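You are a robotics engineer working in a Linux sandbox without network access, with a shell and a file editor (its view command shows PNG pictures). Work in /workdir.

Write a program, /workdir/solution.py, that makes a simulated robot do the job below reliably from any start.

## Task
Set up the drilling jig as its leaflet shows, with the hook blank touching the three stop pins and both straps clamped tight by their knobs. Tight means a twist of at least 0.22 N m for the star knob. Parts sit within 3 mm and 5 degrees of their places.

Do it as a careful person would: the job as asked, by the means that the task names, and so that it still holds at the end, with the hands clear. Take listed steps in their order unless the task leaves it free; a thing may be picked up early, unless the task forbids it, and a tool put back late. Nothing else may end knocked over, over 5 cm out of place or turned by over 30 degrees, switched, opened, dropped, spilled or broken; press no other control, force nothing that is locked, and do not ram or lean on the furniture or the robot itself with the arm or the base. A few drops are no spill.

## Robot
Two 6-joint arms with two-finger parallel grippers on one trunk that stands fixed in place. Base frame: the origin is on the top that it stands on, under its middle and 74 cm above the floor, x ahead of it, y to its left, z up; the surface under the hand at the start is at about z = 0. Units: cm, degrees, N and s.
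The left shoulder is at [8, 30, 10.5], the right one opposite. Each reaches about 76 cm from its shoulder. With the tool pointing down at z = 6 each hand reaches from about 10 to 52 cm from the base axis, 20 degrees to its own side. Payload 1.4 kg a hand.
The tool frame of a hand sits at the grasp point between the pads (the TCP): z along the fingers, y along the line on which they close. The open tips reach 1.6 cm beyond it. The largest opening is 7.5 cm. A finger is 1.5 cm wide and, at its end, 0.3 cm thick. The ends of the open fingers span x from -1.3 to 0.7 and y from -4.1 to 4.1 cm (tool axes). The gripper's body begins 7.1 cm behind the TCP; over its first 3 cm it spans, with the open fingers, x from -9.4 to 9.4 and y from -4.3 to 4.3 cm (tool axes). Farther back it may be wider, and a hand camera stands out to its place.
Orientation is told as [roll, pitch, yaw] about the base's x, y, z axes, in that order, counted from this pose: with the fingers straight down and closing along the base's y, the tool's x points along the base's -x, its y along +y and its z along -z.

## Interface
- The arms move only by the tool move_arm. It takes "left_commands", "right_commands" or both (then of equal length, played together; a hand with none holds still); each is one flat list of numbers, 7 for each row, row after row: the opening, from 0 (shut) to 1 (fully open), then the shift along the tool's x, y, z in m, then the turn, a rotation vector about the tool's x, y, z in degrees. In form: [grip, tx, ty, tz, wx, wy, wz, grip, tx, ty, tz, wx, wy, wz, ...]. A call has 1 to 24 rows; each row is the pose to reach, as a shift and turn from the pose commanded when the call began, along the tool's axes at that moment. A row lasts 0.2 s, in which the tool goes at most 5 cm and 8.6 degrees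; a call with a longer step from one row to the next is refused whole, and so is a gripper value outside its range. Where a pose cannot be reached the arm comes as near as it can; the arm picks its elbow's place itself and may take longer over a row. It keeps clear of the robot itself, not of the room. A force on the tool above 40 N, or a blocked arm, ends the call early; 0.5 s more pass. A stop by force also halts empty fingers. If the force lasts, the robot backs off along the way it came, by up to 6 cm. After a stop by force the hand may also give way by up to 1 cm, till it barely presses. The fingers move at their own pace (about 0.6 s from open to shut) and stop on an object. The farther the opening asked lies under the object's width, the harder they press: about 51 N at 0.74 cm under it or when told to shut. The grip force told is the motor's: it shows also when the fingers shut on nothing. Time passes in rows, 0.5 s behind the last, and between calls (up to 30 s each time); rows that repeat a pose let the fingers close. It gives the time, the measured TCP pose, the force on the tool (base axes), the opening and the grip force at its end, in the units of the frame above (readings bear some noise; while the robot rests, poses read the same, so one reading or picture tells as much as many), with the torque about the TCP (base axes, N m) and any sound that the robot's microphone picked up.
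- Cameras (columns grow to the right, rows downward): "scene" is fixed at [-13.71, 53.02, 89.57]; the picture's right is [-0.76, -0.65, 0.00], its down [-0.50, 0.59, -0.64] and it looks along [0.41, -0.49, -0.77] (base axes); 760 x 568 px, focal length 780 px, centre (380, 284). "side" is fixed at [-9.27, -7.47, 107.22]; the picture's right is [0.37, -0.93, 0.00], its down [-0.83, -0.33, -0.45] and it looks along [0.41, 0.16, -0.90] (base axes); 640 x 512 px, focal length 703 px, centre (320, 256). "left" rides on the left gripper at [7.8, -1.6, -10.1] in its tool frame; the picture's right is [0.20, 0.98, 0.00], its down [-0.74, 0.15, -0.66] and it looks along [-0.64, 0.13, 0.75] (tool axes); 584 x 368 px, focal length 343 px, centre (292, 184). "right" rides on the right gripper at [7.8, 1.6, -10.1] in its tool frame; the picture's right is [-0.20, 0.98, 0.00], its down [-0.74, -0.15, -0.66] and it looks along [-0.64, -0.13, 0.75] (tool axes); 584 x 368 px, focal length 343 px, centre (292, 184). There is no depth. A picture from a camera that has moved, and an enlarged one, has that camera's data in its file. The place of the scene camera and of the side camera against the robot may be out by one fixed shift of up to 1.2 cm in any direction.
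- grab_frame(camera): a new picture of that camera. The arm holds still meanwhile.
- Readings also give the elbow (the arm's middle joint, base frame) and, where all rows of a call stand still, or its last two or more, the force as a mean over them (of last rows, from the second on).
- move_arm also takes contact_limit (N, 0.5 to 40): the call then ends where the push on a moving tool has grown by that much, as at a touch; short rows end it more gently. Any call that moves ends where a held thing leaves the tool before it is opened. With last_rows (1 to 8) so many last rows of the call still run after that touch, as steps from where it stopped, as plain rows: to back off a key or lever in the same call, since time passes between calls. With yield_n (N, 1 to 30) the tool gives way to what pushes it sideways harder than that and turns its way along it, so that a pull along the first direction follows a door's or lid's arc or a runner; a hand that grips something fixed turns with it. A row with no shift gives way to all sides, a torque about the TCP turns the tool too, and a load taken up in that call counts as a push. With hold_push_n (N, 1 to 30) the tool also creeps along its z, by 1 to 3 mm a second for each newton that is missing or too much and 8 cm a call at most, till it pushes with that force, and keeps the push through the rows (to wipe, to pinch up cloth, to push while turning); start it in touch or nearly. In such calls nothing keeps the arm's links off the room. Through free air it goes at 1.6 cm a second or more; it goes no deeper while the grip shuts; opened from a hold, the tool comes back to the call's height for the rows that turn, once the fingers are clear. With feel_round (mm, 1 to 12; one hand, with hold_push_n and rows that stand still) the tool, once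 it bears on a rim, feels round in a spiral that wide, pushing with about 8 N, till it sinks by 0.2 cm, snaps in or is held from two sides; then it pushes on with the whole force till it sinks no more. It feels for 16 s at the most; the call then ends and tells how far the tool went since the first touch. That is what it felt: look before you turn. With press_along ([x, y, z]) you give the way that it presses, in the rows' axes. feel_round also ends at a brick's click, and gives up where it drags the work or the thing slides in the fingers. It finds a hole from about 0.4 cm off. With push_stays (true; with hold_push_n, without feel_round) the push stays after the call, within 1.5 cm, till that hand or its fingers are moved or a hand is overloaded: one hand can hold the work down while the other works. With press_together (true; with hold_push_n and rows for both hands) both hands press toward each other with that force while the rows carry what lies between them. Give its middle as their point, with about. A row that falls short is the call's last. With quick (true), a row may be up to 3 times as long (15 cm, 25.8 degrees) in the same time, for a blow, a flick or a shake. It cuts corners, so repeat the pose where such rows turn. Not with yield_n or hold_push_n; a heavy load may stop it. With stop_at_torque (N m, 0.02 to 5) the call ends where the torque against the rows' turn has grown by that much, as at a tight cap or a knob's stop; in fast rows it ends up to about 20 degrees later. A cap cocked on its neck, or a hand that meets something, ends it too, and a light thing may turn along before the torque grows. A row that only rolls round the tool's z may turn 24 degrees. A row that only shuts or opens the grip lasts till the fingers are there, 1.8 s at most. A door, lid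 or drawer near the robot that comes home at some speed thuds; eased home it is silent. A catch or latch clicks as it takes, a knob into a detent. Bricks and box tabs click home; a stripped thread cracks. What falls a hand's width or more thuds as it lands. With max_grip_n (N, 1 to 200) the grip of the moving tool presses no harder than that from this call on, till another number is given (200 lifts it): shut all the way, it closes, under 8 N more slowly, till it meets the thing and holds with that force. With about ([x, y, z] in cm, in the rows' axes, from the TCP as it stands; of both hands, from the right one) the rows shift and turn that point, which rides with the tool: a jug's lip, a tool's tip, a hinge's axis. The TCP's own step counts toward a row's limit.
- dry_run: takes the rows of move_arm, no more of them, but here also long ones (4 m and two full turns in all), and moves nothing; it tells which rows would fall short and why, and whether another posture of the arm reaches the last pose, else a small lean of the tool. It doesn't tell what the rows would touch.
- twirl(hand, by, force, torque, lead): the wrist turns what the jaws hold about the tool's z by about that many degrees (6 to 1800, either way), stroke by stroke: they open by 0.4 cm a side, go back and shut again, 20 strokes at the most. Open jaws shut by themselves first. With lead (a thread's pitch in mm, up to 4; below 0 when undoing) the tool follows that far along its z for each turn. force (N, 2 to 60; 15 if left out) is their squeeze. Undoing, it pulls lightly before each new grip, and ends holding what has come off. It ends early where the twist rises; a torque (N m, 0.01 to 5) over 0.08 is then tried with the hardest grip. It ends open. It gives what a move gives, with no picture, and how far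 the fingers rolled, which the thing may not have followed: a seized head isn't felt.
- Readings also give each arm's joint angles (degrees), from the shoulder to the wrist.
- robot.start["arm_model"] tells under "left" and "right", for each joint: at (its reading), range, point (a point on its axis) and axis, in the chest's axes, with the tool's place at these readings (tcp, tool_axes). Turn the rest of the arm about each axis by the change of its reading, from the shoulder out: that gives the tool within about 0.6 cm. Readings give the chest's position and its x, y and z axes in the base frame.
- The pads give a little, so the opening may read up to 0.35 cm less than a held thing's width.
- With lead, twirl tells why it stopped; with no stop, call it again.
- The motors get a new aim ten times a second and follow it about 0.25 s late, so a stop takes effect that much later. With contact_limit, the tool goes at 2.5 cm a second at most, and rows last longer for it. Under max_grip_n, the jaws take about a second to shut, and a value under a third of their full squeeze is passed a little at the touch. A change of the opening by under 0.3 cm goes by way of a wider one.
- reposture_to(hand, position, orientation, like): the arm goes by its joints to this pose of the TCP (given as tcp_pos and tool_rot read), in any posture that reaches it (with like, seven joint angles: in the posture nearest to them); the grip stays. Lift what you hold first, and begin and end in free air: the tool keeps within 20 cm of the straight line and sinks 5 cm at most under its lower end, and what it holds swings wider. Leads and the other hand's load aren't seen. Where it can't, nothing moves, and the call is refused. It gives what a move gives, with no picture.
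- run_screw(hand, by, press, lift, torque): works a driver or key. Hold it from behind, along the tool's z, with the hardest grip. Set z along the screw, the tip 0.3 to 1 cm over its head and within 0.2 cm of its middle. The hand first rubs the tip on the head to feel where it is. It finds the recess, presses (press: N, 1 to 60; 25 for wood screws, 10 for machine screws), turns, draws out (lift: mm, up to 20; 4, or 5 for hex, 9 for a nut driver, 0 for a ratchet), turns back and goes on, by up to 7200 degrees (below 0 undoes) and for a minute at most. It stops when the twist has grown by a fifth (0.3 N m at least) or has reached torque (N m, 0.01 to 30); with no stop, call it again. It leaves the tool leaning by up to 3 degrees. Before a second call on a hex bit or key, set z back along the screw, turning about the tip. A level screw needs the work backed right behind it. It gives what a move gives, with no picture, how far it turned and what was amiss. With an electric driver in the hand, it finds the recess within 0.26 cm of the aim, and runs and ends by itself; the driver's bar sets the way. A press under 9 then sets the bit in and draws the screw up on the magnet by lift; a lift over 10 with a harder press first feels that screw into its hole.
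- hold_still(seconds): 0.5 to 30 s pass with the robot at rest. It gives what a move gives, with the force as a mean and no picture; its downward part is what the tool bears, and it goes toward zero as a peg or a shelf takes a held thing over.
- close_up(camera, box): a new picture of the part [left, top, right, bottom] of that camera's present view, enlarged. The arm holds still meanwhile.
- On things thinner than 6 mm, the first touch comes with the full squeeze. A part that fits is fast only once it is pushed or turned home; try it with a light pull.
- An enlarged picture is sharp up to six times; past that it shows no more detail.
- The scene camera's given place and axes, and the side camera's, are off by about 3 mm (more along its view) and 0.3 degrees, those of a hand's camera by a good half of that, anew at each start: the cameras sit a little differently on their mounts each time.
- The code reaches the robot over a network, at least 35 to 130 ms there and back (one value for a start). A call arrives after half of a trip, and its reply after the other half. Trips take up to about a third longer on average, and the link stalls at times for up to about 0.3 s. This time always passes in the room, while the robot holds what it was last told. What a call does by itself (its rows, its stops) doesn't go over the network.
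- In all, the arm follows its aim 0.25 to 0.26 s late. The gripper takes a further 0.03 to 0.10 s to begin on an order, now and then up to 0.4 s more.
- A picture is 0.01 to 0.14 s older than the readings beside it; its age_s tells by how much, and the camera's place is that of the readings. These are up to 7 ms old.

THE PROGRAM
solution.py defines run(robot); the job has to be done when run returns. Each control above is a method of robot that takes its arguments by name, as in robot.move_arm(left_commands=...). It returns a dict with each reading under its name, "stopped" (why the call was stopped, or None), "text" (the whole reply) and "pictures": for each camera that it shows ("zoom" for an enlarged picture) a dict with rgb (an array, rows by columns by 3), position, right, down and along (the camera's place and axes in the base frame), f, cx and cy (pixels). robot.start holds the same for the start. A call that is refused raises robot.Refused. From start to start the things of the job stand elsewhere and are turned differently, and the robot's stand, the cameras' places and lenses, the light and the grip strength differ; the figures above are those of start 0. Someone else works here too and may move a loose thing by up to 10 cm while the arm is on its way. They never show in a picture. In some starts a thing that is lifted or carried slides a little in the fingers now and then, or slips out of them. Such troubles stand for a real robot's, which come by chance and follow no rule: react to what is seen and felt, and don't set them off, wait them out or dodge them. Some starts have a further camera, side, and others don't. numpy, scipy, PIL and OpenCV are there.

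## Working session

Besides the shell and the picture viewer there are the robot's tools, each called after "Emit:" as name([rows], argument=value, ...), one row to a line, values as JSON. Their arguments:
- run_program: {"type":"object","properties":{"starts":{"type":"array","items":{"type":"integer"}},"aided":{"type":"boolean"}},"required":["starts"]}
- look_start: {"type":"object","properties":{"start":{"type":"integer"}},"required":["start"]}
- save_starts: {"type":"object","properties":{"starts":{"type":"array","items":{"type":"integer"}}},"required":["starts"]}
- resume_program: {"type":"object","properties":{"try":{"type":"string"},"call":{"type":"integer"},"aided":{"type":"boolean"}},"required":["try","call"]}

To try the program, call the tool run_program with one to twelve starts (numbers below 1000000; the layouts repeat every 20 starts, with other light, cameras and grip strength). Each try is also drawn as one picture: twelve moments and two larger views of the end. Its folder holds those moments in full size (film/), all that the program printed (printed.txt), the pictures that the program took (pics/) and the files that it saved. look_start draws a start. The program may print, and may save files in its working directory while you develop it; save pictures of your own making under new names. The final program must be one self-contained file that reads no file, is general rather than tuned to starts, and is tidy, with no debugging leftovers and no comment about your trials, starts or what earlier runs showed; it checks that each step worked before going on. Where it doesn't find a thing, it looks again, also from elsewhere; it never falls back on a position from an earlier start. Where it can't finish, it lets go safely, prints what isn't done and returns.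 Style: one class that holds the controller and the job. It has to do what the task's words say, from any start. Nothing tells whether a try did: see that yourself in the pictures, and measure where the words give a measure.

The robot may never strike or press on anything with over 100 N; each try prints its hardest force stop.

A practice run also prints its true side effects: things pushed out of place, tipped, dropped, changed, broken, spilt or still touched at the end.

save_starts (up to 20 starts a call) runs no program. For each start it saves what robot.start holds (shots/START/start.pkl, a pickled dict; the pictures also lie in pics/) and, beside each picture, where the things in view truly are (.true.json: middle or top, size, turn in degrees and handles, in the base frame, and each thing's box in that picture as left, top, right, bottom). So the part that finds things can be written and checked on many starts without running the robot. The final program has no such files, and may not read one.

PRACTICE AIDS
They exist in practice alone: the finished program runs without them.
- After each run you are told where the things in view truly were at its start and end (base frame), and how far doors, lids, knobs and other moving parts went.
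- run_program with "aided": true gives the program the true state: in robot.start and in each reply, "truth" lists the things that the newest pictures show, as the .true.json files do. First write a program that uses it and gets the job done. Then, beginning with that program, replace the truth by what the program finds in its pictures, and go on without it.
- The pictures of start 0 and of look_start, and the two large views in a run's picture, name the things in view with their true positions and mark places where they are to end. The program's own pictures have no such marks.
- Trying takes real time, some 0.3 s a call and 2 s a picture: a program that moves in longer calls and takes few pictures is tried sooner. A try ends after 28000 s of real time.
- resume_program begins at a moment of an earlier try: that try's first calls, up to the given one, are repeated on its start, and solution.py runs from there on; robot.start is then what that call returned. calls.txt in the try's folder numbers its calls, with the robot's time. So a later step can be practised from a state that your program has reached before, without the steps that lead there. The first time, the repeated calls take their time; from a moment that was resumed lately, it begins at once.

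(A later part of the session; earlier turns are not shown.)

```bash
cd /workdir && cat devlog.py dropper.py sub.py; cat t19.py
```

```text
import pickle,time,traceback,sys
class Rob:
    def __init__(s,r): s.r=r; s.start=r.start; s.Refused=r.Refused; s.n=0; s.pic=0; s.t=0; s.truth=r.start.get('truth'); s.last=None; s.job=None
    def __getattr__(s,name):
        def call(**kw):
            rep=getattr(s.r,name)(**kw); s.n+=1; s.t=rep.get('t',s.t); s.last=rep
            if rep.get('truth'): s.truth=rep['truth']
            if name in('grab_frame','close_up'): s.pic+=1
            extra=[l for l in rep.get('text','').split('\n') if l and not l.startswith(('left_','right_','chest','t:','head pan','left joints','right joints'))]
            if name=='move_arm' and (rep.get('stopped') or extra): s.job.say('   !',{k:v for k,v in kw.items() if 'commands' not in k},extra,rep['left_grip_width'],rep['right_grip_width'],loud='torque grew' not in str(extra))
            return rep
        return call
def f2(a): return '['+' '.join('%.2f'%x for x in np.ravel(a))+']'
NAMES={'pin':'stop pin','blank':'hook blank','template':'drilling template','small bush':'small drill bush','large bush':'large drill bush','block':'heel block','strap':'clamp strap','knob':'star knob'}
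_print=print
def print(*a,**k): Dev.JOB.say('>>',*a,loud=True)
class Dev(JigJob):
    goal=None; pecks=0; JOB=None
    def __init__(s,robot):
        s.LOG=[]; s.MOVES=[]; s.TEXT=[]; s.BRIEF=[]; Dev.JOB=s; r=Rob(robot); r.job=s; super().__init__(r)
    def say(s,*a,loud=False):
        line=' '.join(str(x) for x in ('%d|%d|%.0fs'%(s.robot.n,s.robot.pic,s.robot.t),*a)); s.TEXT.append(line)
        if loud: s.BRIEF.append(line)
    def snap(s,tag,arm,view,extra=()):
        s.LOG.append(dict(tag=tag,pic=s.robot.pic,n=s.robot.n,hand=arm.hand if arm else None,frame=view.frame,f=view.f,centre=view.centre,tool=getattr(view,'tool',None),width=arm.width if arm else 0,mount=arm.mount if arm else None,
            posture=arm.posture if arm else None,truth=s.robot.truth,things=[(t.kind,t.frame.copy(),any(t is a.held for a in s.arms),getattr(t,'hold',None)) for t in s.things+list(extra)]))
    def send(s,arm,aims,opening=None,**o):
        before=(arm.aim,arm.posture); st=super().send(arm,aims,opening,**o)
        s.MOVES.append(dict(n=s.robot.n,t=s.robot.t,hand=arm.hand,before=before,aims=np.array(aims),posture=arm.posture,force=arm.force,torque=arm.torque,width=arm.width,held=arm.held and (arm.held.kind,arm.held.hold),options=o,stopped=st,traits=arm.traits,tool=s.tool(arm)))
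        if np.linalg.norm(arm.force)>22: s.say('   force',arm.force,loud=True)
        return st
    def learn_lag(s,arm,ways,runs):
        a=arm.aim; super().learn_lag(arm,ways,runs); s.MOVES[-1].update(ways=ways,runs=runs,fix=arm.aim-a)
    def follow(s,arm,legs,*a,**k):
        st=super().follow(arm,legs,*a,**k); s.MOVES[-1].update(target=legs[-1][-1]); return st
    def look(s,arm,loose=(),view=None):
        e=s.tool(arm); fr=[t.frame for t,_ in loose]; t0=time.process_time(); v=super().look(arm,loose,view); r=v.result
        s.say('   look',arm.hand[0],'sure' if v.sure else 'UNSURE','%.2f/%d c%.0f'%(r.total,r.amount.sum(),r.cost),'d',f2(step_between(e,v.tool)),*['%s %.2f/%d %s'%(t.kind,t.support,t.shown,f2(step_between(f,t.frame))) for (t,_),f in zip(loose,fr)],'%.1fs'%(time.process_time()-t0),loud=not v.sure)
        s.snap('look',arm,v); return v
    def watch(s,arm,*a,**k):
        h=arm.held.hold; sl=super().watch(arm,*a,**k); d=step_between(h,arm.held.hold)
        s.say('   held',arm.held.kind,'%.2f'%arm.held.support,'d',f2(d),'w',arm.width,s.true_of(arm.held,s.held_frame(arm)),f2(s.held_frame(arm)[:3,3]),loud=sl or arm.held.support<0.5)
        s.LOG[-1]['things']=[(t.kind,t.frame,any(t is a.held for a in s.arms),getattr(t,'hold',None)) for t in s.things]; return sl
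    def peck(s,arm,frame,press):
        r=super().peck(arm,frame,press); s.pecks+=1
        s.say('     peck aim',f2(step_between(s.goal,frame)[:3]),'at',f2(step_between(s.goal,s.held_frame(arm))),'F',arm.force); return r
    def enter(s,arm,goal): s.goal=goal; return super().enter(arm,goal)
    def lower(s,arm,goal):
        r=super().lower(arm,goal); s.say('     lowered',arm.held.kind,f2(step_between(goal,s.held_frame(arm))),'F',arm.force); return r
    def plan(s,parts,goal):
        t0=time.process_time(); l=super().plan(parts,goal); s.say('  plan',l.part.kind,l.arm.hand,'lean',l.grasp.lean,'final' if l.final else 'VIA '+f2(l.end[:3,3]),'cost %.1f'%l.cost,f2(l.part.frame[:3,3]),'%.1fs'%(time.process_time()-t0)); s.route+=l.arm.hand[0]+str(l.grasp.lean); return l
    def approach(s,arm,goal,opening=None):
        r=super().approach(arm,goal,opening)
        if r: s.say('   raised',r)
        return r
    def install(s,kind,goal):
        s.say('==',kind); s.pecks=0; s.route=''; p=super().install(kind,goal); d=step_between(goal,p.frame)
        s.say('RESULT',kind,s.route,'pecks',s.pecks,f2(d[:3]),'tilt %.1f'%tilt_of(p.frame),'%.2f'%p.support,s.true_of(p)); s.SUM.append('%s:%s/%d'%(kind[:3],s.route,s.pecks)); return p
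    def sits(s,part,goal):
        r=super().sits(part,goal)
        if not r and np.linalg.norm(goal[:2,3]-part.frame[:2,3])<2: s.say('  does not sit',part.kind,f2(step_between(goal,part.frame)),s.true_of(part),loud=True)
        return r
    def blank_gaps(s,blank,pins):
        g=super().blank_gaps(blank,pins); s.say('  gaps',f2(g),'%.2f'%blank.support,'lean',*[f2(p.frame[:2,2]*4.4) for p in pins],s.true_of(blank)); s.SUM.append('gap'+f2(g))
        if s.ZOOM:
            arm=[a for a in s.arms if not a.parked][0]; v=Record(f=s.LOG[-1]['f'],centre=s.LOG[-1]['centre'],frame=s.LOG[-1]['frame'])
            for p in pins[:s.ZOOM]:
                c=np.clip(project(v,carry(p.frame,Z*3.1)[None])[0],(60,40),(524,328)); s.robot.close_up(camera=arm.hand,box=[int(x) for x in (*(c-(60,38)),*(c+(60,38)))])
        return g
    ZOOM=0
    def push(s,*a): s.say('  push',a[1]); s.SUM.append('push'); return super().push(*a)
    def turn_knob(s,arm,knob,seat,first,last,*a,**k):
        r=super().turn_knob(arm,knob,seat,first,last,*a,**k); s.say('    turn %.0f %.0f'%(first,last),bool(r),'w',arm.width,'F',arm.force,'T',arm.torque,'lag %.1f'%(arm.aim-arm.posture)[5],'z %.2f'%knob.frame[2,3]); return r
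    def screw(s,knob,seat):
        r=super().screw(knob,seat); s.say('SCREW',r,f2(knob.frame[:3,3]),s.true_of(knob)); s.SUM.append('screw:%s'%r); return r
    def confirm(s,view,part,widths):
        r=super().confirm(view,part,widths)
        if len(widths)>3: s.say('     confirm',part.kind,'%.2f (was %.2f)'%(r,part.support),f2(part.frame[:3,3]),'tilt %.0f'%tilt_of(part.frame),s.true_of(part)); s.snap('confirm',None,view,[part])
        return r
    def find(s,view,kind,*a):
        p=super().find(view,kind,*a); s.say('   find',view.camera,kind,p is not None and f2(p[:3,3])); return p
    def find_board(s,view):
        r=super().find_board(view); s.say('board',view.camera,'%.2f'%r.total,f2(r.frame[:2,3]),'%.2f'%yaw_of(r.frame)); return r
    def register(s,view):
        r=super().register(view); s.say('   register',view.camera,'%.2f'%r); s.snap('room',None,view); return r
    def true_of(s,thing,frame=None):
        c=[t for t in s.robot.truth or [] if t['name']==NAMES[thing.kind]]; frame=thing.frame if frame is None else frame
        if not c: return ''
        t=min(c,key=lambda t:np.linalg.norm(np.array(t['centre'][:2])-frame[:2,3]-s.shift_true())); return 'true%s y%d t%d z%s'%(f2(t['centre'][:2]-s.shift_true()),t['yaw'],t['tilt'],t['foot_top_z'][0])
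    def shift_true(s):
        c=[t for t in s.robot.start.get('truth') or [] if 'template' in t['name']]
        return np.array(c[0]['centre'][:2])-TEMPLATE_REST-s.plate.frame[:2,3] if c else np.zeros(2)
    def dump(s):
        pickle.dump(s.LOG,open('log.pkl','wb')); pickle.dump(s.MOVES,open('moves.pkl','wb')); open('trace.txt','w').write('\n'.join(s.TEXT)+'\n')
        open('brief.txt','w').write('\n'.join(s.BRIEF+[' '.join(s.SUM)])+'\n'); _print(s.BRIEF[-1][:200] if s.BRIEF else '')
def run(robot):
    j=Dev(robot); j.SUM=[]; j.route=''
    try: j.work()
    except Exception: j.say(traceback.format_exc(),loud=True); j.say('CRASH',loud=True)
    j.dump()
class Drop(Dev):
    KINDS=('pin','small bush','large bush','knob'); TIP=KINDS[1:]; armed=False; todo=False
    def install(s,kind,goal):
        s.todo=kind in s.KINDS and not (kind=='pin' and sum(t.placed for t in s.things[2:])!=1); return super().install(kind,goal)
    def carry_on(s,arm):
        s.armed=s.todo; s.todo=False; s.park(s.other(arm)); return super().carry_on(arm)
    def seat(s,*a): pass
    def screw(s,*a): return True
    def send(s,arm,aims,opening=None,**o):
        if s.armed and arm.held:
            s.armed=False; rng=np.random.default_rng(int(abs(arm.posture[0])*1e4)); aims=aims+aims[-1:]*3; k=int(rng.integers(2,len(aims)-2)); part=arm.held
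            super().send(arm,aims[:k]); nxt=aims[k:k+2]
            if part.kind in s.TIP:
                T=s.tool(arm); T=lifted(T,max(0,12-T[2,3])); s.shift(arm,T); s.shift(arm,nudged(T,np.r_[0,0,0,-unit(cross(Z,T[:3,3]-ARM_FOOT[arm.hand]))*rng.uniform(40,60)])); nxt=[arm.aim]*2
            at=s.held_frame(arm)[:3,3]; super().send(arm,nxt,arm.width+2)
            s.robot.hold_still(seconds=2); s.robot.grab_frame(camera='scene'); c=[t for t in s.robot.truth or [] if t['name']==NAMES[part.kind]]
            s.say('DROP',part.kind,'from',f2(at),'now',*['%s t%d z%s'%(f2(t['centre'][:2]-s.shift_true()),t['tilt'],t['foot_top_z']) for t in c if np.linalg.norm(t['centre'][:2]-s.shift_true()-at[:2])<25],loud=True)
            return super().send(arm,[arm.aim],0)
        return super().send(arm,aims,opening,**o)
    def put_down(s,arm,**k):
        l=arm.leg; r=super().put_down(arm,**k)
        if l.lie.tilt: s.say('  released',l.part.kind,'%d>%.0f'%(l.lie.tilt,tilt_of(l.end)),'lean',l.grasp.lean,'at',f2(l.part.frame[:3,3]),'tilt %.0f'%tilt_of(l.part.frame),loud=True)
    def find(s,view,kind,*a):
        p=super().find(view,kind,*a)
        if p is not None and s.robot.t>40: s.say('  found',view.camera,kind,f2(p[:3,3]),'tilt %.0f'%tilt_of(p),s.true_of(Record(kind=kind,frame=p)),loud=True)
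        return p
def run(robot):
    j=Drop(robot); j.SUM=[]; j.route=''
    try: j.work()
    except Exception: j.say(traceback.format_exc(),loud=True); j.say('CRASH',loud=True)
    j.dump()
def sub(p,*pairs):
    p='/workdir/'+p; s=open(p).read()
    for a,b in pairs:
        assert s.count(a)==1,(p,a,s.count(a)); s=s.replace(a,b)
    open(p,'w').write(s)
import sys
args=sys.argv[1:]; sys.argv=sys.argv[:1]
exec(open('mock.py').read())
seed=int(args[0])
old=JigJob.travel
def travel(s,arm,goal,opening=None):
    try: return old(s,arm,goal,opening)
    except Trouble:
        start=s.tool(arm); pts=s.hand_points(arm,max(arm.width,opening or 0),arm.held); obs=s.obstacles(); r=[]
        for h in (8,12,16):
            for nm,e in (('S',start),('G',goal)):
                try: q=s.posture_near(arm,lifted(e,max(0,h-e[2,3]))); r.append('%s%d gap%.1f'%(nm,h,s.gap(arm,q,pts,obs)))
                except Trouble: r.append('%s%d unreach%s'%(nm,h,s.posture_at(arm,lifted(e,max(0,h-e[2,3]))).round(0)))
        _print('   ',arm.hand,arm.posture.round(0),'goal',goal[:3,3].round(0),*r); raise
JigJob.travel=travel
for kind in args[2:]:
  for n in range(int(args[1])):
    seed+=1; rng=np.random.default_rng(seed)
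    job=Dev(Mock(int(rng.integers(20)))); job.SUM=[]; job.route=''; survey(job)
    for _ in range(3):
        for a in job.arms: job.look(a)
    for a in job.arms: a.error=rng.normal(size=len(a.error))*ERROR_SIZES*.6
    part=job.spare(kind)[0]; job.things=[t for t in job.things if t is not part]; lie=LIES[kind][rng.integers(1,len(LIES[kind]))]
    while True:
        p=np.r_[rng.uniform(15,42),rng.uniform(-42,42),0]; obs=obstacles_of(job.things); p[2]=heights_of(obs,p)[0]
        part.frame=flat_pose(*p,rng.uniform(0,360))@lie.frame
        if np.ptp(heights_of(obs,carry(part.frame,SKINS[kind])[:,None].repeat(4,1).reshape(-1,3)+np.tile([X,-X,Y,-Y],(len(SKINS[kind]),1))*1.3))<.01: break
    job.things.append(part); out=[]; t0=time.process_time()
    for _ in range(5):
        lie=lie_of(part)
        if not lie.tilt: break
        try:
            st='plan'; leg=JigJob.plan(job,[part],job.on_plate(0,0)); tool=leg.end@leg.put.tool
            out.append('%d>%.0f %s %d>%.0f c%.1f'%(lie.tilt,tilt_of(leg.end),leg.arm.hand[0],leg.grasp.lean,180-tilt_of(tool),leg.cost))
            leg.arm.error+=rng.normal(size=len(a.error))*ERROR_SIZES*.2
            st='pick'; job.pick(leg); st='carry'; job.carry_on(leg.arm); st='put'; job.put_down(leg.arm); job.missing=[]; job.things.append(part)
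        except Trouble as t: out.append('FAIL %s %s'%(st,t)+(' pick%s put%s'%(leg.pick.posture.round(0),leg.put.posture.round(0)) if st!='plan' else str(lie.tilt))); break
        new=min(LIES[kind],key=lambda l:abs(l.tilt-tilt_of(leg.end))); ax=leg.end[:3,0] if tilt_of(leg.end)<30 else leg.end[:3,2]
        w=carry(leg.end,Z*TOPPLED[kind][0])
        part.frame=flat_pose(*w[:2],job.ground(w),np.degrees(np.arctan2(ax[1],ax[0])))@new.frame
    _print(seed,kind,np.round(p,0),' | '.join(out),'%.0fs'%(time.process_time()-t0),flush=True)
```

```bash
cd /workdir && ls -d */ | head -40; ls runs 2>/dev/null | tail -5; d=$(ls -d */015* 015* 2>/dev/null | head); echo $d
```

```text
__pycache__/
old/
pics/
runs/
shots/
src/
start0/
tmp/
013_start0
014_start12
014_start3
015_start12
015_start5
runs/015_start12 runs/015_start5
```

```bash
cd /workdir && cat runs/015_start5/brief.txt | cut -c1-200 | head -40; grep -n "peck aim\|lowered\|held small\|== " runs/015_start5/trace.txt | awk '/== small/{f=1} f' | head -40 | cut -c1-170
```

```text
24|21|41s   found right block [26.77 -40.41 0.68] tilt 10 true[26.66 -40.55] y-39 t11 z0.0
53|30|86s DROP pin from [26.73 19.96 4.78] now [26.86 19.65] t0 z[1.2, 5.7] [25.66 28.65] t0 z[1.2, 5.7] [26.16 0.65] t0 z[1.6, 6.1]
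55|30|88s >> Trouble: the pin has slipped out of the fingers.
60|32|93s   found left pin [26.82 19.66 1.21] tilt 1 true[26.86 19.65] y-94 t0 z1.2
102|46|152s    held blank 0.80 d [-0.04 -0.00 0.71 0.01 -1.97 0.02] w 5.4 true[29.46 4.85] y-90 t2 z6.4 [29.44 4.71 6.59]
139|56|216s DROP small bush from [30.29 6.00 10.71] now [28.36 7.25] t90 z[5.0, 7.3]
141|56|218s >> Trouble: the small bush has slipped out of the fingers.
143|57|222s   found left small bush [28.93 6.55 6.12] tilt 90 true[28.36 7.25] y-142 t90 z5.0
143|57|222s   does not sit small bush [-0.19 -0.46 1.42 -96.30 47.30 95.80] true[28.36 7.25] y-142 t90 z5.0
157|61|246s   released small bush 90>9 lean 42 at [15.88 11.89 0.08] tilt 8
160|63|249s   found left small bush [15.91 11.80 0.00] tilt 0 true[15.96 11.75] y157 t0 z0.0
197|73|316s DROP large bush from [27.29 -15.89 10.54] now [29.16 -18.65] t90 z[0.8, 3.8]
199|73|318s >> Trouble: the large bush has slipped out of the fingers.
205|78|322s   found right large bush [29.09 -17.69 2.40] tilt 92 true[29.16 -18.65] y178 t90 z0.8
205|78|322s >> Trouble: no hand can take the large bush to its place.
205|78|322s >> Trouble: no hand can take the large bush to its place.
205|78|322s >> Trouble: no hand can take the large bush to its place.
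205|78|322s >> Trouble: no hand can take the large bush to its place.
205|78|322s >> Trouble: no hand can take the large bush to its place.
205|78|322s >> Trouble: no hand can take the large bush to its place.
205|78|322s >> Cannot go on: the large bush will not go to its place.
206|78|356s >> Not done: bushes in the template; heel blocks on their pegs; straps over the studs; knobs tight.
pin:l0/3 pin:l0l0/1 pin:l0/1 bla:l0/0 tem:l0/1 sma:l0l42l0/5
104:125|52|190s == small bush
109:132|55|199s    held small bush 0.82 d [-0.02 0.02 0.00 0.01 -0.25 -0.01] w 1.64 true[20.86 5.05] y-99 t0 z2.2 [20.87 5.12 2.22]
122:150|60|234s    held small bush 0.70 d [0.02 0.01 -0.01 -0.01 -0.04 0.01] w 1.57 true[28.46 7.25] y-141 t91 z6.5 [29.08 6.52 7.62]
124:153|61|241s    held small bush 0.68 d [0.00 0.00 0.00 -0.00 -0.01 -0.00] w 1.57 true[15.96 11.75] y157 t10 z1.1 [15.94 11.68 1.29]
125:155|61|244s      lowered small bush [-0.12 0.09 -0.02 0.71 0.24 -0.13] F [0.  0.1 2.7]
135:167|66|262s    held small bush 0.81 d [-0.01 0.01 0.01 -0.03 -0.03 0.00] w 1.64 true[15.96 11.75] y157 t0 z1.1 [16.00 11.80 1.05]
137:169|67|265s    held small bush 0.72 d [0.00 0.00 0.00 -0.00 -0.01 -0.00] w 1.64 true[29.16 6.95] y172 t0 z6.8 [29.10 7.03 6.86]
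138:170|67|268s      peck aim [0.00 0.00 0.58] at [0.00 0.01 0.64 -0.03 -0.16 -0.01] F [ 3.3 -2.5  6.8]
139:171|67|270s      peck aim [-0.00 -0.03 0.61] at [0.04 -0.07 0.63 -0.16 -0.16 0.09] F [ 2.4 -2.3  7.1]
140:172|67|272s      peck aim [-0.07 0.04 0.63] at [-0.20 0.14 0.62 -0.08 -0.08 0.20] F [ 2.6 -1.9  7.1]
141:173|67|275s      peck aim [-0.01 0.01 0.63] at [0.07 0.03 0.59 -0.08 -0.21 0.11] F [ 3.  -3.3  8.6]
143:174|68|275s    held small bush 0.67 d [0.00 0.00 0.00 0.00 -0.00 -0.00] w 1.64 true[29.26 7.05] y172 t0 z5.3 [29.21 7.11 5.33]
144:175|68|278s      peck aim [-0.09 -0.02 0.62] at [-0.12 -0.05 0.09 -0.08 -0.11 0.14] F [-0.3  1.2  2.6]
145:177|68|280s      lowered small bush [-0.09 -0.04 0.09 -0.14 -0.32 0.14] F [ 3.3 -2.1  5.8]
148:180|69|282s == large bush
```

```bash
cd /workdir && grep -h "peck aim\|lowered\|held small\|== " runs/011_start13/trace.txt | awk '/== small/{f=1} f' | head -30 | cut -c1-170; cat runs/011_start13/brief.txt | cut -c1-250
```

```text
118|47|193s == small bush
127|50|210s    held small bush 0.60 d [0.38 -0.01 -0.71 -0.42 -3.39 0.04] w 1.66 true[44.72 -37.80] y-172 t2 z1.9 [45.07 -38.32 1.46]
130|51|217s    held small bush 0.57 d [-0.00 0.00 -0.00 0.00 0.01 0.00] w 1.66 true[30.22 6.20] y-37 t2 z9.9 [30.24 6.33 9.94]
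132|52|220s    held small bush 0.55 d [-0.00 0.00 0.00 0.00 0.01 0.00] w 1.66 true[29.62 6.70] y-37 t5 z6.6 [29.59 6.75 6.61]
133|52|222s      peck aim [0.00 0.00 0.58] at [0.23 0.05 0.69 0.67 -0.56 -0.06] F [2.9 6.1 2.8]
134|52|225s      peck aim [-0.14 -0.03 0.64] at [-0.08 -0.00 0.62 0.33 -0.50 0.13] F [-2.6 -3.5  2.4]
135|52|227s      peck aim [-0.08 -0.03 0.62] at [-0.04 0.02 0.62 0.39 -0.29 0.05] F [-4.7 -4.8  0.9]
136|52|230s      peck aim [-0.03 -0.06 0.62] at [0.06 -0.01 0.62 0.52 -0.28 0.15] F [-2.1 -2.5  4.2]
137|53|230s    held small bush 0.49 d [-0.00 0.00 -0.00 0.00 0.02 0.00] w 1.66 true[29.42 6.90] y-36 t4 z5.3 [29.40 6.99 5.34]
138|53|234s      peck aim [-0.09 -0.13 0.62] at [-0.04 -0.05 0.63 0.42 -0.36 0.11] F [-1.4  0.2  5.3]
139|53|236s      peck aim [-0.05 0.04 0.62] at [0.04 0.06 0.63 0.42 -0.37 0.21] F [-1.6 -2.3  5.2]
140|53|239s      peck aim [-0.03 -0.16 0.62] at [0.02 -0.15 0.63 0.44 -0.38 -0.00] F [0.  0.7 5.5]
141|53|242s      peck aim [-0.11 0.12 0.63] at [-0.02 0.14 0.61 0.31 -0.26 0.18] F [2.9 4.1 6.5]
142|53|245s      peck aim [0.04 -0.09 0.63] at [0.03 0.06 0.65 0.60 -0.25 -0.01] F [1.6 3.2 6.8]
143|53|248s      peck aim [0.06 -0.15 0.63] at [0.05 -0.08 0.63 0.38 -0.19 0.18] F [-1.9 -1.4  4.7]
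144|54|248s    held small bush 0.45 d [0.00 0.00 -0.00 -0.00 0.01 0.00] w 1.65 true[29.62 6.80] y-36 t4 z5.3 [29.64 6.86 5.34]
145|54|250s      peck aim [-0.19 -0.13 0.63] at [-0.01 -0.12 0.64 0.44 -0.41 0.58] F [2.3 3.  6.7]
146|54|253s      peck aim [-0.26 -0.02 0.63] at [-0.14 0.02 0.64 0.47 -0.43 -0.53] F [2.  3.3 6.9]
147|54|256s      peck aim [0.06 -0.11 0.64] at [0.09 0.02 0.63 0.52 -0.35 -0.14] F [2.6 4.  7.4]
148|54|259s      peck aim [-0.22 -0.19 0.64] at [-0.07 -0.24 0.62 0.30 -0.42 0.64] F [0.6 0.1 5.4]
149|54|262s      peck aim [-0.21 0.11 0.63] at [-0.09 0.21 0.64 0.40 -0.51 -0.48] F [2.6 3.9 8.2]
150|54|264s      peck aim [-0.28 -0.15 0.64] at [-0.22 -0.00 0.61 0.61 -0.57 0.13] F [-5.1 -5.9  2.8]
151|55|264s    held small bush 0.47 d [-0.00 0.00 -0.00 0.00 0.02 0.00] w 1.65 true[29.32 6.80] y-36 t3 z5.3 [29.34 6.92 5.34]
152|55|268s      peck aim [0.09 -0.17 0.63] at [0.14 -0.00 0.65 0.63 -0.39 0.56] F [-0.5  0.   5.1]
153|55|270s      peck aim [0.04 0.08 0.63] at [0.13 0.12 0.65 0.51 -0.42 -0.45] F [-0.9 -0.9  5. ]
154|55|273s      peck aim [-0.23 -0.21 0.64] at [-0.12 -0.11 0.61 0.52 -0.43 0.04] F [-0.9 -1.4  6. ]
155|55|276s      peck aim [0.06 -0.24 0.64] at [0.07 -0.24 0.63 0.36 -0.28 0.63] F [-2.3 -2.   4.6]
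156|55|279s      peck aim [0.11 -0.19 0.63] at [0.13 -0.18 0.64 0.44 -0.22 -0.37] F [2.2 5.3 6.9]
157|55|282s      peck aim [-0.21 0.07 0.64] at [-0.17 0.08 0.61 0.02 -0.24 0.19] F [-3.2 -5.8  3.2]
158|56|282s    held small bush 0.51 d [-0.00 0.00 -0.00 0.00 0.02 0.00] w 1.65 true[29.42 6.90] y-35 t4 z5.3 [29.37 7.01 5.34]
66|31|105s >> Trouble: the blank is not where it was.
127|50|210s    held small bush 0.60 d [0.38 -0.01 -0.71 -0.42 -3.39 0.04] w 1.66 true[44.72 -37.80] y-172 t2 z1.9 [45.07 -38.32 1.46]
137|53|230s    held small bush 0.49 d [-0.00 0.00 -0.00 0.00 0.02 0.00] w 1.66 true[29.42 6.90] y-36 t4 z5.3 [29.40 6.99 5.34]
144|54|248s    held small bush 0.45 d [0.00 0.00 -0.00 -0.00 0.01 0.00] w 1.65 true[29.62 6.80] y-36 t4 z5.3 [29.64 6.86 5.34]
151|55|264s    held small bush 0.47 d [-0.00 0.00 -0.00 0.00 0.02 0.00] w 1.65 true[29.32 6.80] y-36 t3 z5.3 [29.34 6.92 5.34]
165|57|300s    held small bush 0.44 d [-0.00 -0.00 -0.00 0.00 0.02 -0.00] w 1.65 true[29.72 6.70] y-35 t4 z5.3 [29.75 6.82 5.34]
172|58|318s    held small bush 0.50 d [-0.00 0.00 -0.00 0.00 0.01 0.00] w 1.65 true[29.92 6.80] y-35 t3 z5.3 [29.94 6.93 5.34]
174|58|324s >> Trouble: the small bush does not go in.
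221|66|435s >> Trouble: the small bush does not go in.
363|107|698s    held knob 0.87 d [0.08 -0.02 0.01 -0.10 3.99 -0.17] w 3.63 true[35.12 -2.10] y61 t2 z8.7 [35.16 -2.07 8.71]
585|132|1219s >> The jig is set up.
pin:l0/1 pin:l0/1 pin:l0/2 bla:l0l0/0 gap[0.05 0.05 0.00] push gap[-0.03 -0.05 0.00] tem:l0/1 gap[-0.03 -0.03 -0.01] sma:r7l0/74 lar:r0/4 blo:r0/1 blo:r25/5 str:r0/5 str:r19/5 gap[0.01 -0.01 0.04] kno:r0/3 screw:True kno:r0l0/5 screw:True screw:True 
```

```bash
cd /workdir && grep -h "peck aim\|lowered\|held small\|== \|look\|RESULT\|plan" runs/011_start13/trace.txt | awk -F'|' '$1>=219 && $1<=262' | cut -c1-190; grep "RESULT templ" runs/011_start13/trace.txt; grep -h "look" runs/011_start13/trace.txt | awk -F'|' '$1>=118 && $1<=135' | cut -c1-190
```

```text
219|66|429s    look r sure 0.67/771 c2 d [-0.06 0.03 0.01 -0.08 0.10 0.02] 0.5s
219|66|429s    held small bush 0.55 d [0.00 0.00 0.00 0.00 0.01 0.00] w 1.63 true[29.62 6.90] y-33 t3 z5.3 [29.64 7.03 5.35]
220|66|432s      peck aim [-0.22 -0.27 0.64] at [-0.11 -0.22 0.65 0.44 -0.38 0.70] F [0.5 2.9 7.8]
221|66|435s      peck aim [0.25 -0.10 0.64] at [0.28 0.04 0.65 0.66 -0.31 -0.49] F [0.6 2.7 6.9]
224|67|439s    look r sure 0.69/833 c6 d [0.12 0.01 -0.02 -0.03 -0.04 0.02] 0.7s
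224|67|439s    held small bush 0.66 d [-0.00 -0.01 0.02 0.01 0.09 -0.02] w 1.63 true[29.92 6.90] y-34 t2 z8.8 [29.97 7.00 8.78]
226|68|444s    look r sure 0.62/297 c11 d [0.13 -0.15 -0.20 -0.72 0.27 -0.16] 0.5s
226|68|444s    held small bush 0.56 d [-0.00 -0.00 -0.00 -0.00 0.01 -0.00] w 1.63 true[14.32 -0.30] y-19 t3 z1.3 [14.35 -0.18 1.31]
228|68|448s      lowered small bush [0.13 0.10 0.01 0.25 -0.22 -0.08] F [-0.6 -2.4  2.8]
231|69|450s    look r sure 0.65/367 c6 d [0.07 -0.09 -0.07 -0.20 0.10 -0.09] small bush 0.71/55 [-0.02 -0.22 -0.01 -0.07 0.05 -0.01] 0.4s
231|69|450s   plan small bush left lean 0 final cost 1.0 [14.11 -0.12 -0.01] 0.4s
236|70|467s    look l sure 0.75/402 c4 d [0.05 0.12 0.02 0.05 0.03 0.02] small bush 0.87/49 [-0.05 -0.07 -0.00 0.02 0.03 0.02] 0.2s
238|71|469s    look l sure 0.78/216 c2 d [0.05 0.02 -0.01 0.08 0.08 0.00] small bush 0.84/56 [0.01 -0.00 -0.00 -0.01 -0.01 -0.00] 0.1s
241|72|471s    look l sure 0.76/256 c5 d [-0.09 -0.00 -0.08 -0.07 0.09 -0.26] 0.1s
241|72|471s    held small bush 0.81 d [0.01 0.01 0.02 -0.05 -0.05 0.00] w 1.63 true[14.12 -0.20] y-18 t0 z1.0 [14.15 -0.13 1.03]
243|73|474s    look l sure 0.74/1026 c3 d [-0.04 0.02 0.02 -0.01 -0.13 -0.10] 0.1s
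243|73|474s    held small bush 0.73 d [0.00 0.00 0.00 0.00 -0.00 0.00] w 1.63 true[29.72 7.00] y12 t0 z6.8 [29.68 7.05 6.76]
244|73|477s      peck aim [0.00 0.00 0.58] at [0.04 -0.06 0.54 0.18 -0.09 -0.12] F [ 3.  -2.6  6.3]
245|73|479s      peck aim [-0.06 0.06 0.56] at [-0.07 -0.02 0.20 -0.03 -0.03 0.09] F [-0.3 -0.2  1.4]
246|73|480s      lowered small bush [0.05 -0.05 -0.03 0.04 0.05 0.19] F [ 2.7 -3.1  3.8]
249|74|483s    look l sure 0.79/1089 c1 d [-0.04 -0.07 -0.02 -0.05 0.03 -0.05] small bush 0.81/50 [0.02 -0.02 0.06 -0.11 0.13 0.00] 0.1s
249|74|483s RESULT small bush r7l0 pecks 74 [0.02 -0.02 0.05] tilt 0.2 0.81 true[29.72 6.90] y12 t0 z4.7
249|74|483s == large bush
249|74|483s   plan large bush right lean 0 final cost 0.9 [27.87 -22.31 1.20] 0.1s
253|75|494s    look r sure 0.72/686 c19 d [-0.12 -0.18 0.31 0.09 -0.55 -0.13] large bush 0.69/54 [0.01 0.01 -0.01 -0.00 -0.03 0.00] 0.5s
255|76|497s    look r sure 0.72/627 c4 d [-0.10 -0.03 0.08 0.02 0.01 -0.04] large bush 0.65/61 [-0.00 0.02 -0.00 0.04 0.03 0.01] 0.1s
259|77|500s    look r sure 0.72/633 c1 d [0.01 0.00 0.03 0.03 -0.13 0.06] 0.1s
261|78|505s    look r sure 0.72/906 c3 d [0.15 -0.04 -0.03 0.09 -0.18 -0.12] 0.1s
262|78|508s      peck aim [0.00 0.00 0.58] at [0.08 0.03 0.58 0.18 -0.39 -0.09] F [3.8 4.9 1.8]
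116|46|191s RESULT template l0 pecks 1 [0.01 -0.04 0.01] tilt 0.1 0.94 true[28.42 4.70] y-90 t0 z4.7
118|47|193s    look l sure 0.84/901 c3 d [-0.09 -0.04 0.02 0.11 0.03 -0.20] blank 0.90/103 [0.01 0.01 -0.00 -0.00 -0.00 -0.10] pin 1.02/13 [-0.00 0.00 -0.00 -0.54 -0.12 0.00] pin 0.77/14 [0.
122|48|205s    look r sure 0.73/68 c11 d [0.08 -0.18 -0.34 0.19 0.45 -0.01] small bush 0.60/40 [-0.01 0.83 0.00 -0.14 0.03 -0.08] 0.2s
124|49|207s    look r sure 0.61/70 c9 d [0.01 -0.31 -0.30 0.36 0.24 -0.16] small bush 0.48/47 [0.02 -0.29 0.02 -0.08 0.07 -0.08] 0.3s
127|50|210s    look r sure 0.77/28 c1 d [0.11 0.04 -0.08 -0.04 0.06 0.01] 0.0s
130|51|217s    look r sure 0.75/789 c5 d [0.51 -0.61 0.36 -0.22 0.05 -0.09] 0.5s
132|52|220s    look r sure 0.71/831 c3 d [-0.01 -0.12 -0.00 -0.16 0.09 0.02] 0.2s
```

```bash
cd /workdir && cat runs/015_start12/brief.txt | cut -c1-170 | head -30;  grep -h "peck aim\|lowered\|held small\|== " runs/015_start12/trace.txt | awk '/== small/{f=1} f' | head -36 | cut -c1-150
```

```text
37|34|60s   found right large bush [18.37 -40.58 1.13] tilt 90 true[18.64 -41.45] y10 t90 z-0.4
66|43|111s DROP pin from [24.13 27.84 4.83] now [21.04 27.35] t0 z[1.2, 5.7] [24.14 27.85] t0 z[1.2, 5.7]
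68|43|113s >> Trouble: the pin has slipped out of the fingers.
74|46|117s   found left pin [19.73 22.77 2.49] tilt 0 true[21.04 27.35] y-90 t0 z1.2
76|47|123s >> Trouble: the pin is not where it was.
88|55|133s   found left pin [24.15 27.81 1.22] tilt 1 true[24.14 27.85] y-106 t0 z1.2
170|79|272s DROP small bush from [26.59 5.93 10.16] now [25.24 4.15] t90 z[5.0, 7.3]
172|79|274s >> Trouble: the small bush has slipped out of the fingers.
176|80|280s   found right small bush [25.69 4.95 6.09] tilt 90 true[25.24 4.15] y-32 t90 z5.0
176|80|280s   does not sit small bush [1.32 -0.64 1.39 92.45 51.23 -91.95] true[25.24 4.15] y-32 t90 z5.0
196|84|330s   released small bush 90>90 lean 0 at [25.10 25.40 2.08] tilt 90
201|88|332s   found left small bush [25.04 25.51 2.06] tilt 89 true[25.94 25.95] y120 t90 z0.9
215|92|358s   released small bush 90>9 lean -33 at [32.04 28.07 1.28] tilt 8
221|97|362s   found left small bush [32.14 28.16 0.88] tilt 1 true[32.04 28.15] y68 t0 z1.2
282|110|482s    held small bush 0.47 d [0.00 0.00 0.00 -0.00 -0.01 -0.00] w 1.55 true[24.14 5.55] y8 t0 z5.3 [24.27 5.40 5.08]
285|110|489s >> Trouble: the small bush does not go in.
298|114|512s   found scene small bush [12.00 0.18 -0.00] tilt 0 true[12.04 0.25] y8 t0 z0.0
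334|123|591s DROP large bush from [24.40 -45.79 10.85] now [25.74 -45.05] t55 z[-0.7, 2.9]
336|123|594s >> Trouble: the large bush has slipped out of the fingers.
347|132|607s   found right large bush [24.93 -46.15 1.12] tilt 91 true[25.74 -45.05] y7 t55 z-0.7
351|134|625s >> Trouble: the large bush is not where it was.
388|163|693s   found right large bush [25.20 -46.33 1.12] tilt 90 true[25.74 -45.05] y7 t55 z-0.7
390|164|710s >> Trouble: the large bush is not where it was.
450|202|889s >> Cannot go on: the large bush is nowhere to be seen.
451|202|894s >> Not done: bushes in the template; heel blocks on their pegs; straps over the studs; knobs tight.
pin:l0/1 pin:l0l0l0/2 pin:l0/1 bla:l0/0 tem:l0/1 sma:r0l0l-33l0r0/38
153|75|236s == small bush
163|78|255s    held small bush 0.77 d [-0.02 0.01 0.03 0.13 -0.52 -0.00] w 1.62 true[41.44 -21.75] y-105 t1 z1.9 [41.36 -21.77 1.96]
189|83|314s    held small bush 0.51 d [-0.12 0.00 -0.08 -0.00 0.11 -0.02] w 1.58 true[25.24 3.85] y-34 t90 z6.2 [25.85 4.72 7.30]
192|84|324s    held small bush 0.51 d [-0.00 -0.00 -0.00 -0.00 -0.00 -0.00] w 1.58 true[25.74 25.95] y120 t89 z2.2 [24.92 25.46 3.37]
194|84|327s      lowered small bush [0.18 0.02 -0.09 -0.07 -0.23 -0.11] F [-1.6  0.4  3.3]
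208|91|346s    held small bush 0.74 d [-0.00 0.01 -0.02 -0.03 0.62 0.03] w 1.59 true[26.14 26.05] y120 t90 z1.8 [25.33 25.54 3.02]
211|92|353s    held small bush 0.65 d [0.00 0.00 0.00 -0.00 -0.01 0.00] w 1.59 true[31.84 28.15] y68 t10 z2.5 [31.59 28.17 2.68]
213|92|356s      lowered small bush [0.24 0.07 0.02 -0.13 -0.72 -0.12] F [3.  0.5 2.9]
228|100|375s    held small bush 0.58 d [0.01 0.03 -0.02 -0.08 -0.63 -0.01] w 1.55 true[32.14 28.25] y68 t1 z2.2 [32.32 28.28 1.91]
230|101|380s    held small bush 0.57 d [0.00 0.00 0.00 0.00 -0.00 -0.00] w 1.55 true[24.14 5.55] y7 t1 z7.0 [24.26 5.38 6.66]
231|101|383s      peck aim [0.00 0.00 0.58] at [0.03 0.05 0.26 -0.09 -0.03 -0.05] F [ 1.6 -0.8  3.1]
233|101|385s      lowered small bush [0.07 0.05 0.24 -0.09 -0.03 0.05] F [ 2.7 -3.   7.3]
234|101|388s      peck aim [-0.05 -0.06 0.42] at [-0.05 -0.01 0.27 0.02 -0.06 0.25] F [0.3 0.4 3.2]
236|101|390s      lowered small bush [-0.05 -0.04 0.25 -0.11 -0.02 0.15] F [ 2.3 -2.6  7.4]
237|101|392s      peck aim [0.01 -0.09 0.27] at [0.00 -0.09 -0.10 -0.10 -0.03 0.05] F [ 1.6 -1.8  4.8]
238|101|393s      lowered small bush [0.02 -0.08 -0.09 -0.15 0.06 0.15] F [ 2.6 -2.7  3.7]
239|101|396s      peck aim [-0.04 0.03 0.27] at [-0.01 0.06 0.24 0.09 -0.16 -0.15] F [ 2.6 -2.1  7.8]
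240|102|396s    held small bush 0.53 d [0.00 0.00 0.00 -0.00 -0.01 -0.00] w 1.55 true[24.34 5.85] y8 t1 z5.3 [24.44 5.68 5.01]
241|102|399s      peck aim [0.08 -0.06 0.26] at [0.06 -0.08 -0.09 -0.15 -0.20 -0.06] F [ 1.1 -1.9  5.7]
242|102|400s      lowered small bush [0.05 -0.08 -0.07 -0.20 -0.12 -0.06] F [0.  0.1 1.7]
243|102|402s      peck aim [-0.13 0.02 0.24] at [-0.05 0.03 0.32 -0.02 -0.71 -0.01] F [ 0.4 -0.1  7. ]
244|102|405s      peck aim [0.10 0.02 0.24] at [0.14 0.08 0.30 -0.06 -0.19 0.05] F [ 0.7 -0.6  6.6]
245|102|407s      peck aim [-0.15 -0.09 0.24] at [0.01 -0.06 -0.07 -0.10 -0.31 0.01] F [ 1.2 -0.7  4.4]
246|102|408s      lowered small bush [0.07 -0.01 -0.04 0.06 0.00 0.21] F [-0.8 -1.4  1.7]
247|102|411s      peck aim [-0.21 -0.06 0.24] at [-0.01 -0.06 -0.09 -0.01 -0.49 0.08] F [ 1.8 -0.2  4.7]
248|102|412s      lowered small bush [0.03 -0.03 -0.05 0.11 -0.08 0.17] F [ 0.7 -0.6  1.9]
249|102|414s      peck aim [-0.25 0.01 -0.07] at [-0.01 -0.08 -0.10 -0.12 -0.68 -0.05] F [ 2.7 -0.5  6.9]
250|103|414s    held small bush 0.56 d [-0.00 0.00 -0.00 -0.00 -0.01 -0.00] w 1.55 true[24.24 5.75] y8 t1 z4.9 [24.43 5.55 4.63]
251|103|417s      peck aim [-0.28 0.07 -0.07] at [0.07 -0.04 -0.07 -0.35 -0.85 0.65] F [ 3.3 -3.3  7.3]
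252|103|420s      peck aim [-0.34 0.10 -0.07] at [0.07 0.01 -0.08 -0.53 -0.89 -0.39] F [ 1.  -1.5  6.1]
253|103|422s      peck aim [-0.39 0.11 -0.08] at [-0.16 0.03 0.29 -0.44 -0.70 0.08] F [ 1.8 -0.1  7.6]
254|104|422s    held small bush 0.55 d [0.00 0.00 0.00 -0.00 -0.01 -0.00] w 1.55 true[24.04 5.85] y8 t1 z5.3 [24.23 5.62 5.02]
255|104|426s      peck aim [-0.27 0.23 -0.08] at [-0.34 0.34 0.32 0.05 -0.18 0.36] F [0.6 0.5 8.3]
256|105|426s    held small bush 0.56 d [0.00 0.00 0.00 -0.00 -0.01 -0.00] w 1.55 true[23.84 6.15] y8 t0 z5.3 [24.02 5.95 5.03]
257|105|429s      peck aim [-0.19 0.19 -0.07] at [-0.00 -0.05 0.29 -0.84 -0.78 -0.37] F [ 2.3 -3.4 11.8]
258|106|429s    held small bush 0.50 d [0.00 0.00 -0.00 -0.00 -0.01 -0.00] w 1.55 true[24.14 5.75] y7 t2 z5.3 [24.34 5.51 5.01]
```

```bash
cd /workdir && cat mock.py | head -70; cat src/c_arm.py | sed -n 85,139p
```

```text
# kinematic mock without pictures or contact: catches crashes and refused rows
import sys,pickle,os
from lay import truth
src=open('solution.py').read(); exec(src)
KINDS={'hook blank':('blank',90),'small drill bush':('small bush',0),'large drill bush':('large bush',0),'heel block':('block',90)}
class Mock:
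    class Refused(Exception): pass
    def __init__(s,k):
        s.start=pickle.load(open(f'/workdir/shots/{k}/start.pkl','rb')); s.start['truth']=truth(k); s.t=0; s.rng=np.random.default_rng(k); s.closed={}; s.tq=0; s.turns={}
        s.cmd={h:pose(s.start[h+'_tcp_pos'],Rotation.from_euler('xyz',s.start[h+'_tool_rot'],degrees=True).as_matrix()@FINGERS_DOWN) for h in ARM_FOOT}
        s.q={h:posture_for(h,s.cmd[h]) for h in ARM_FOOT}; s.w={h:7.5 for h in ARM_FOOT}
    def reply(s):
        r=dict(stopped=None,text='',t=s.t)
        for h in ARM_FOOT:
            T=linkage(h,s.q[h]).tool
            r.update({h+'_tcp_pos':T[:3,3],h+'_tool_rot':Rotation.from_matrix(T[:3,:3]@FINGERS_DOWN).as_euler('xyz',degrees=True),h+'_grip_width':s.w[h],h+'_wrist_force':[0,0,0],h+'_wrist_torque':[0,0,s.tq]})
        return r
    def move_arm(s,quick=False,**k):
        h=[h for h in ARM_FOOT if h+'_commands' in k][0]; rows=np.reshape(k[h+'_commands'],(-1,7)); assert len(rows)<=24; last=np.eye(4); C=s.cmd[h]; n=s.rng.normal(size=6)*[.05,.05,.05,.1,.1,.1]
        for r in rows:
            D=pose(r[1:4]*100,turn(r[4:])); d=step_between(last,D); last=D; m=3 if quick else 1
            assert np.linalg.norm(d[:3])<5*m and np.linalg.norm(d[3:])<8.6*m and 0<=r[0]<=1,(d,quick)
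            s.cmd[h]=C@D; a=posture_for(h,nudged(s.cmd[h],n)); f=friction_of(a)*1.1; s.q[h]=np.clip(s.q[h],a-f,a+f)
        w=r[0]*7.5; s.tq=0
        if w==0:
            tp=Dev.JOB.tool(Dev.JOB.arms[h=='right'],s.q[h]); near=[t for t in Dev.JOB.things[2:] if np.linalg.norm(t.frame[:2,3]-tp[:2,3])<5 and tp[2,3]-t.frame[2,3]<5]
            if s.closed.get(h): w=s.w[h]
            if near and k.get('max_grip_n'):
                t=min(near,key=lambda t:np.linalg.norm(t.frame[:3,3]+t.frame[:3,2]*GRIPS[t.kind].tip-tp[:3,3])); w=s.w[h] if s.closed.get(h) else GRIPS[t.kind].width-.1
                if t.kind=='knob' and quick and t.placed: t.frame=lifted(t.frame,-min(.2,t.frame[2,3]-KNOB_SEAT)); s.tq=.7*(t.frame[2,3]<KNOB_SEAT+.01)
        s.closed[h]=r[0]==0; s.w[h]=w; s.t+=len(rows)*.2+.5
        return s.reply()
def look(s,arm,loose=(),view=None):
    s.robot.pic+=1; arm.doubt=arm.doubt*.3+np.diag(ERROR_SIZES**2)*.01
    for t in s.things: t.support,t.shown=0.9,50
    for t,_ in loose:
        if t.kind=='blank' and s.ground(t.frame[:3,3])>2: t.frame=s.on_plate(BLANK_X+.2*(s.robot.pic%3==0),-.2*(s.robot.pic%3==0))
    return Record(tool=s.tool(arm),sure=True,frame=np.eye(4),f=1,centre=0,result=Record(total=1,amount=np.ones(1),cost=0))
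def survey(job):
    T=job.robot.truth; b=[t for t in T if 'template' in t['name']][0]['centre']; job.lay_out(flat_pose(b[0]-9.75,b[1]-26.5,0))
    for t in T:
        if t['name'] in KINDS:
            k,y=KINDS[t['name']]; job.things.append(job.new_part(k,job.resting(k,LIES[k][0],flat_pose(*t['centre'][:2],0,t['yaw']+y),obstacles_of(job.things))))
    job.choose_rests()
    for a in job.arms: job.look(a)
JigJob.look=look; JigJob.survey=survey; JigJob.watch=lambda s,a,fresh=False:(s.look(a),False)[1]
os.chdir('tmp')
for k in sys.argv[1:]:
    t0=time.process_time(); run(Mock(int(k))); _print(k,'cpu %.0f'%(time.process_time()-t0),'\n'.join(x[:600] for x in Dev.JOB.BRIEF[:-1][-5:]),' '.join(x.split('/')[0] for x in Dev.JOB.SUM if 'gap' not in x),flush=True)
                      joints[1:3] * levers[:, None], joints]).T


def friction_of(posture):
    """About how far each joint rests behind its aim."""
    return np.array([0.15, 0.12 + 0.0075 * abs(posture[1]), 0.26, 0.22, 0.27, 0.21])


def sag_of(chain, mass, point):
    """About how far each joint gives way to a mass (kg) at a point."""
    torques = (np.cross(point - chain.points, -0.0981 * mass * Z) * chain.axes).sum(axis=1)
    return torques * (0.45, 0.45, 0.45, 1.5, 2.3, 2.3)


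def arm_balls(chain):
    """Middles and radii of balls that hold the arm, from its foot to the gripper's body."""
    foot, shoulder, elbow, knuckle, wrist = chain.points[:5]
    hinge, along = chain.axes[4:]
    crook = elbow + 5 * cross(unit(knuckle - elbow), chain.axes[2])
    links = [(foot - 8 * Z, shoulder, 3, 5.0), (shoulder, elbow, 7, 4.2), (elbow, crook, 2, 6.0), (crook, knuckle, 7, 4.6),
             (wrist + 4.5 * hinge, wrist + 7.2 * hinge, 2, 4.0), (wrist, wrist + 5.5 * along, 3, 3.6)]
    return (np.vstack([np.linspace(a, b, count) for a, b, count, _ in links]),
            np.concatenate([np.full(count, radius) for _, _, count, radius in links]))


def obstacles_of(things):
    """The things' solids, made ready for many questions about distance."""
    planes, boxes = [], []
    for thing in things:
        for solid, corners in zip(thing.shape.solids, thing.shape.corners):
            normals, corners = solid[:, :3] @ thing.frame[:3, :3].T, carry(thing.frame, corners)
            planes.append(np.c_[normals, solid[:, 3] - normals @ thing.frame[:3, 3]])
            boxes.append((corners.min(axis=0), corners.max(axis=0)))
    return Record(planes=planes, low=np.array(boxes)[:, 0], high=np.array(boxes)[:, 1])


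def heights_of(obstacles, points):
    """How high the obstacles reach at each point's place on the table."""
    places, heights = np.atleast_2d(points)[:, :2], np.zeros(len(np.atleast_2d(points)))
    for planes, low, high in zip(obstacles.planes, obstacles.low, obstacles.high):
        index, upward = np.flatnonzero(((places > low[:2]) & (places < high[:2])).all(axis=1)), planes[planes[:, 2] > 0.3]
        tops = (-(places[index] @ upward[:, :2].T + upward[:, 3]) / upward[:, 2]).min(axis=1)
        inside = (np.c_[places[index], tops - 0.01] @ planes[:, :3].T + planes[:, 3]).max(axis=1) < 0
        heights[index] = np.maximum(heights[index], tops * inside)
    return heights


def gap_to(obstacles, points, radii=0.0, limit=3.0):
    """About the least distance between the obstacles and balls at these points, up to limit."""
    reach = limit + np.max(radii)
    near = ((obstacles.low < points.max(axis=0) + reach) & (obstacles.high > points.min(axis=0) - reach)).all(axis=1)
    for index in np.flatnonzero(near):
        planes = obstacles.planes[index]
        limit = min(limit, ((planes[:, :3] @ points.T + planes[:, 3:]).max(axis=0) - radii).min())
    return limit
```

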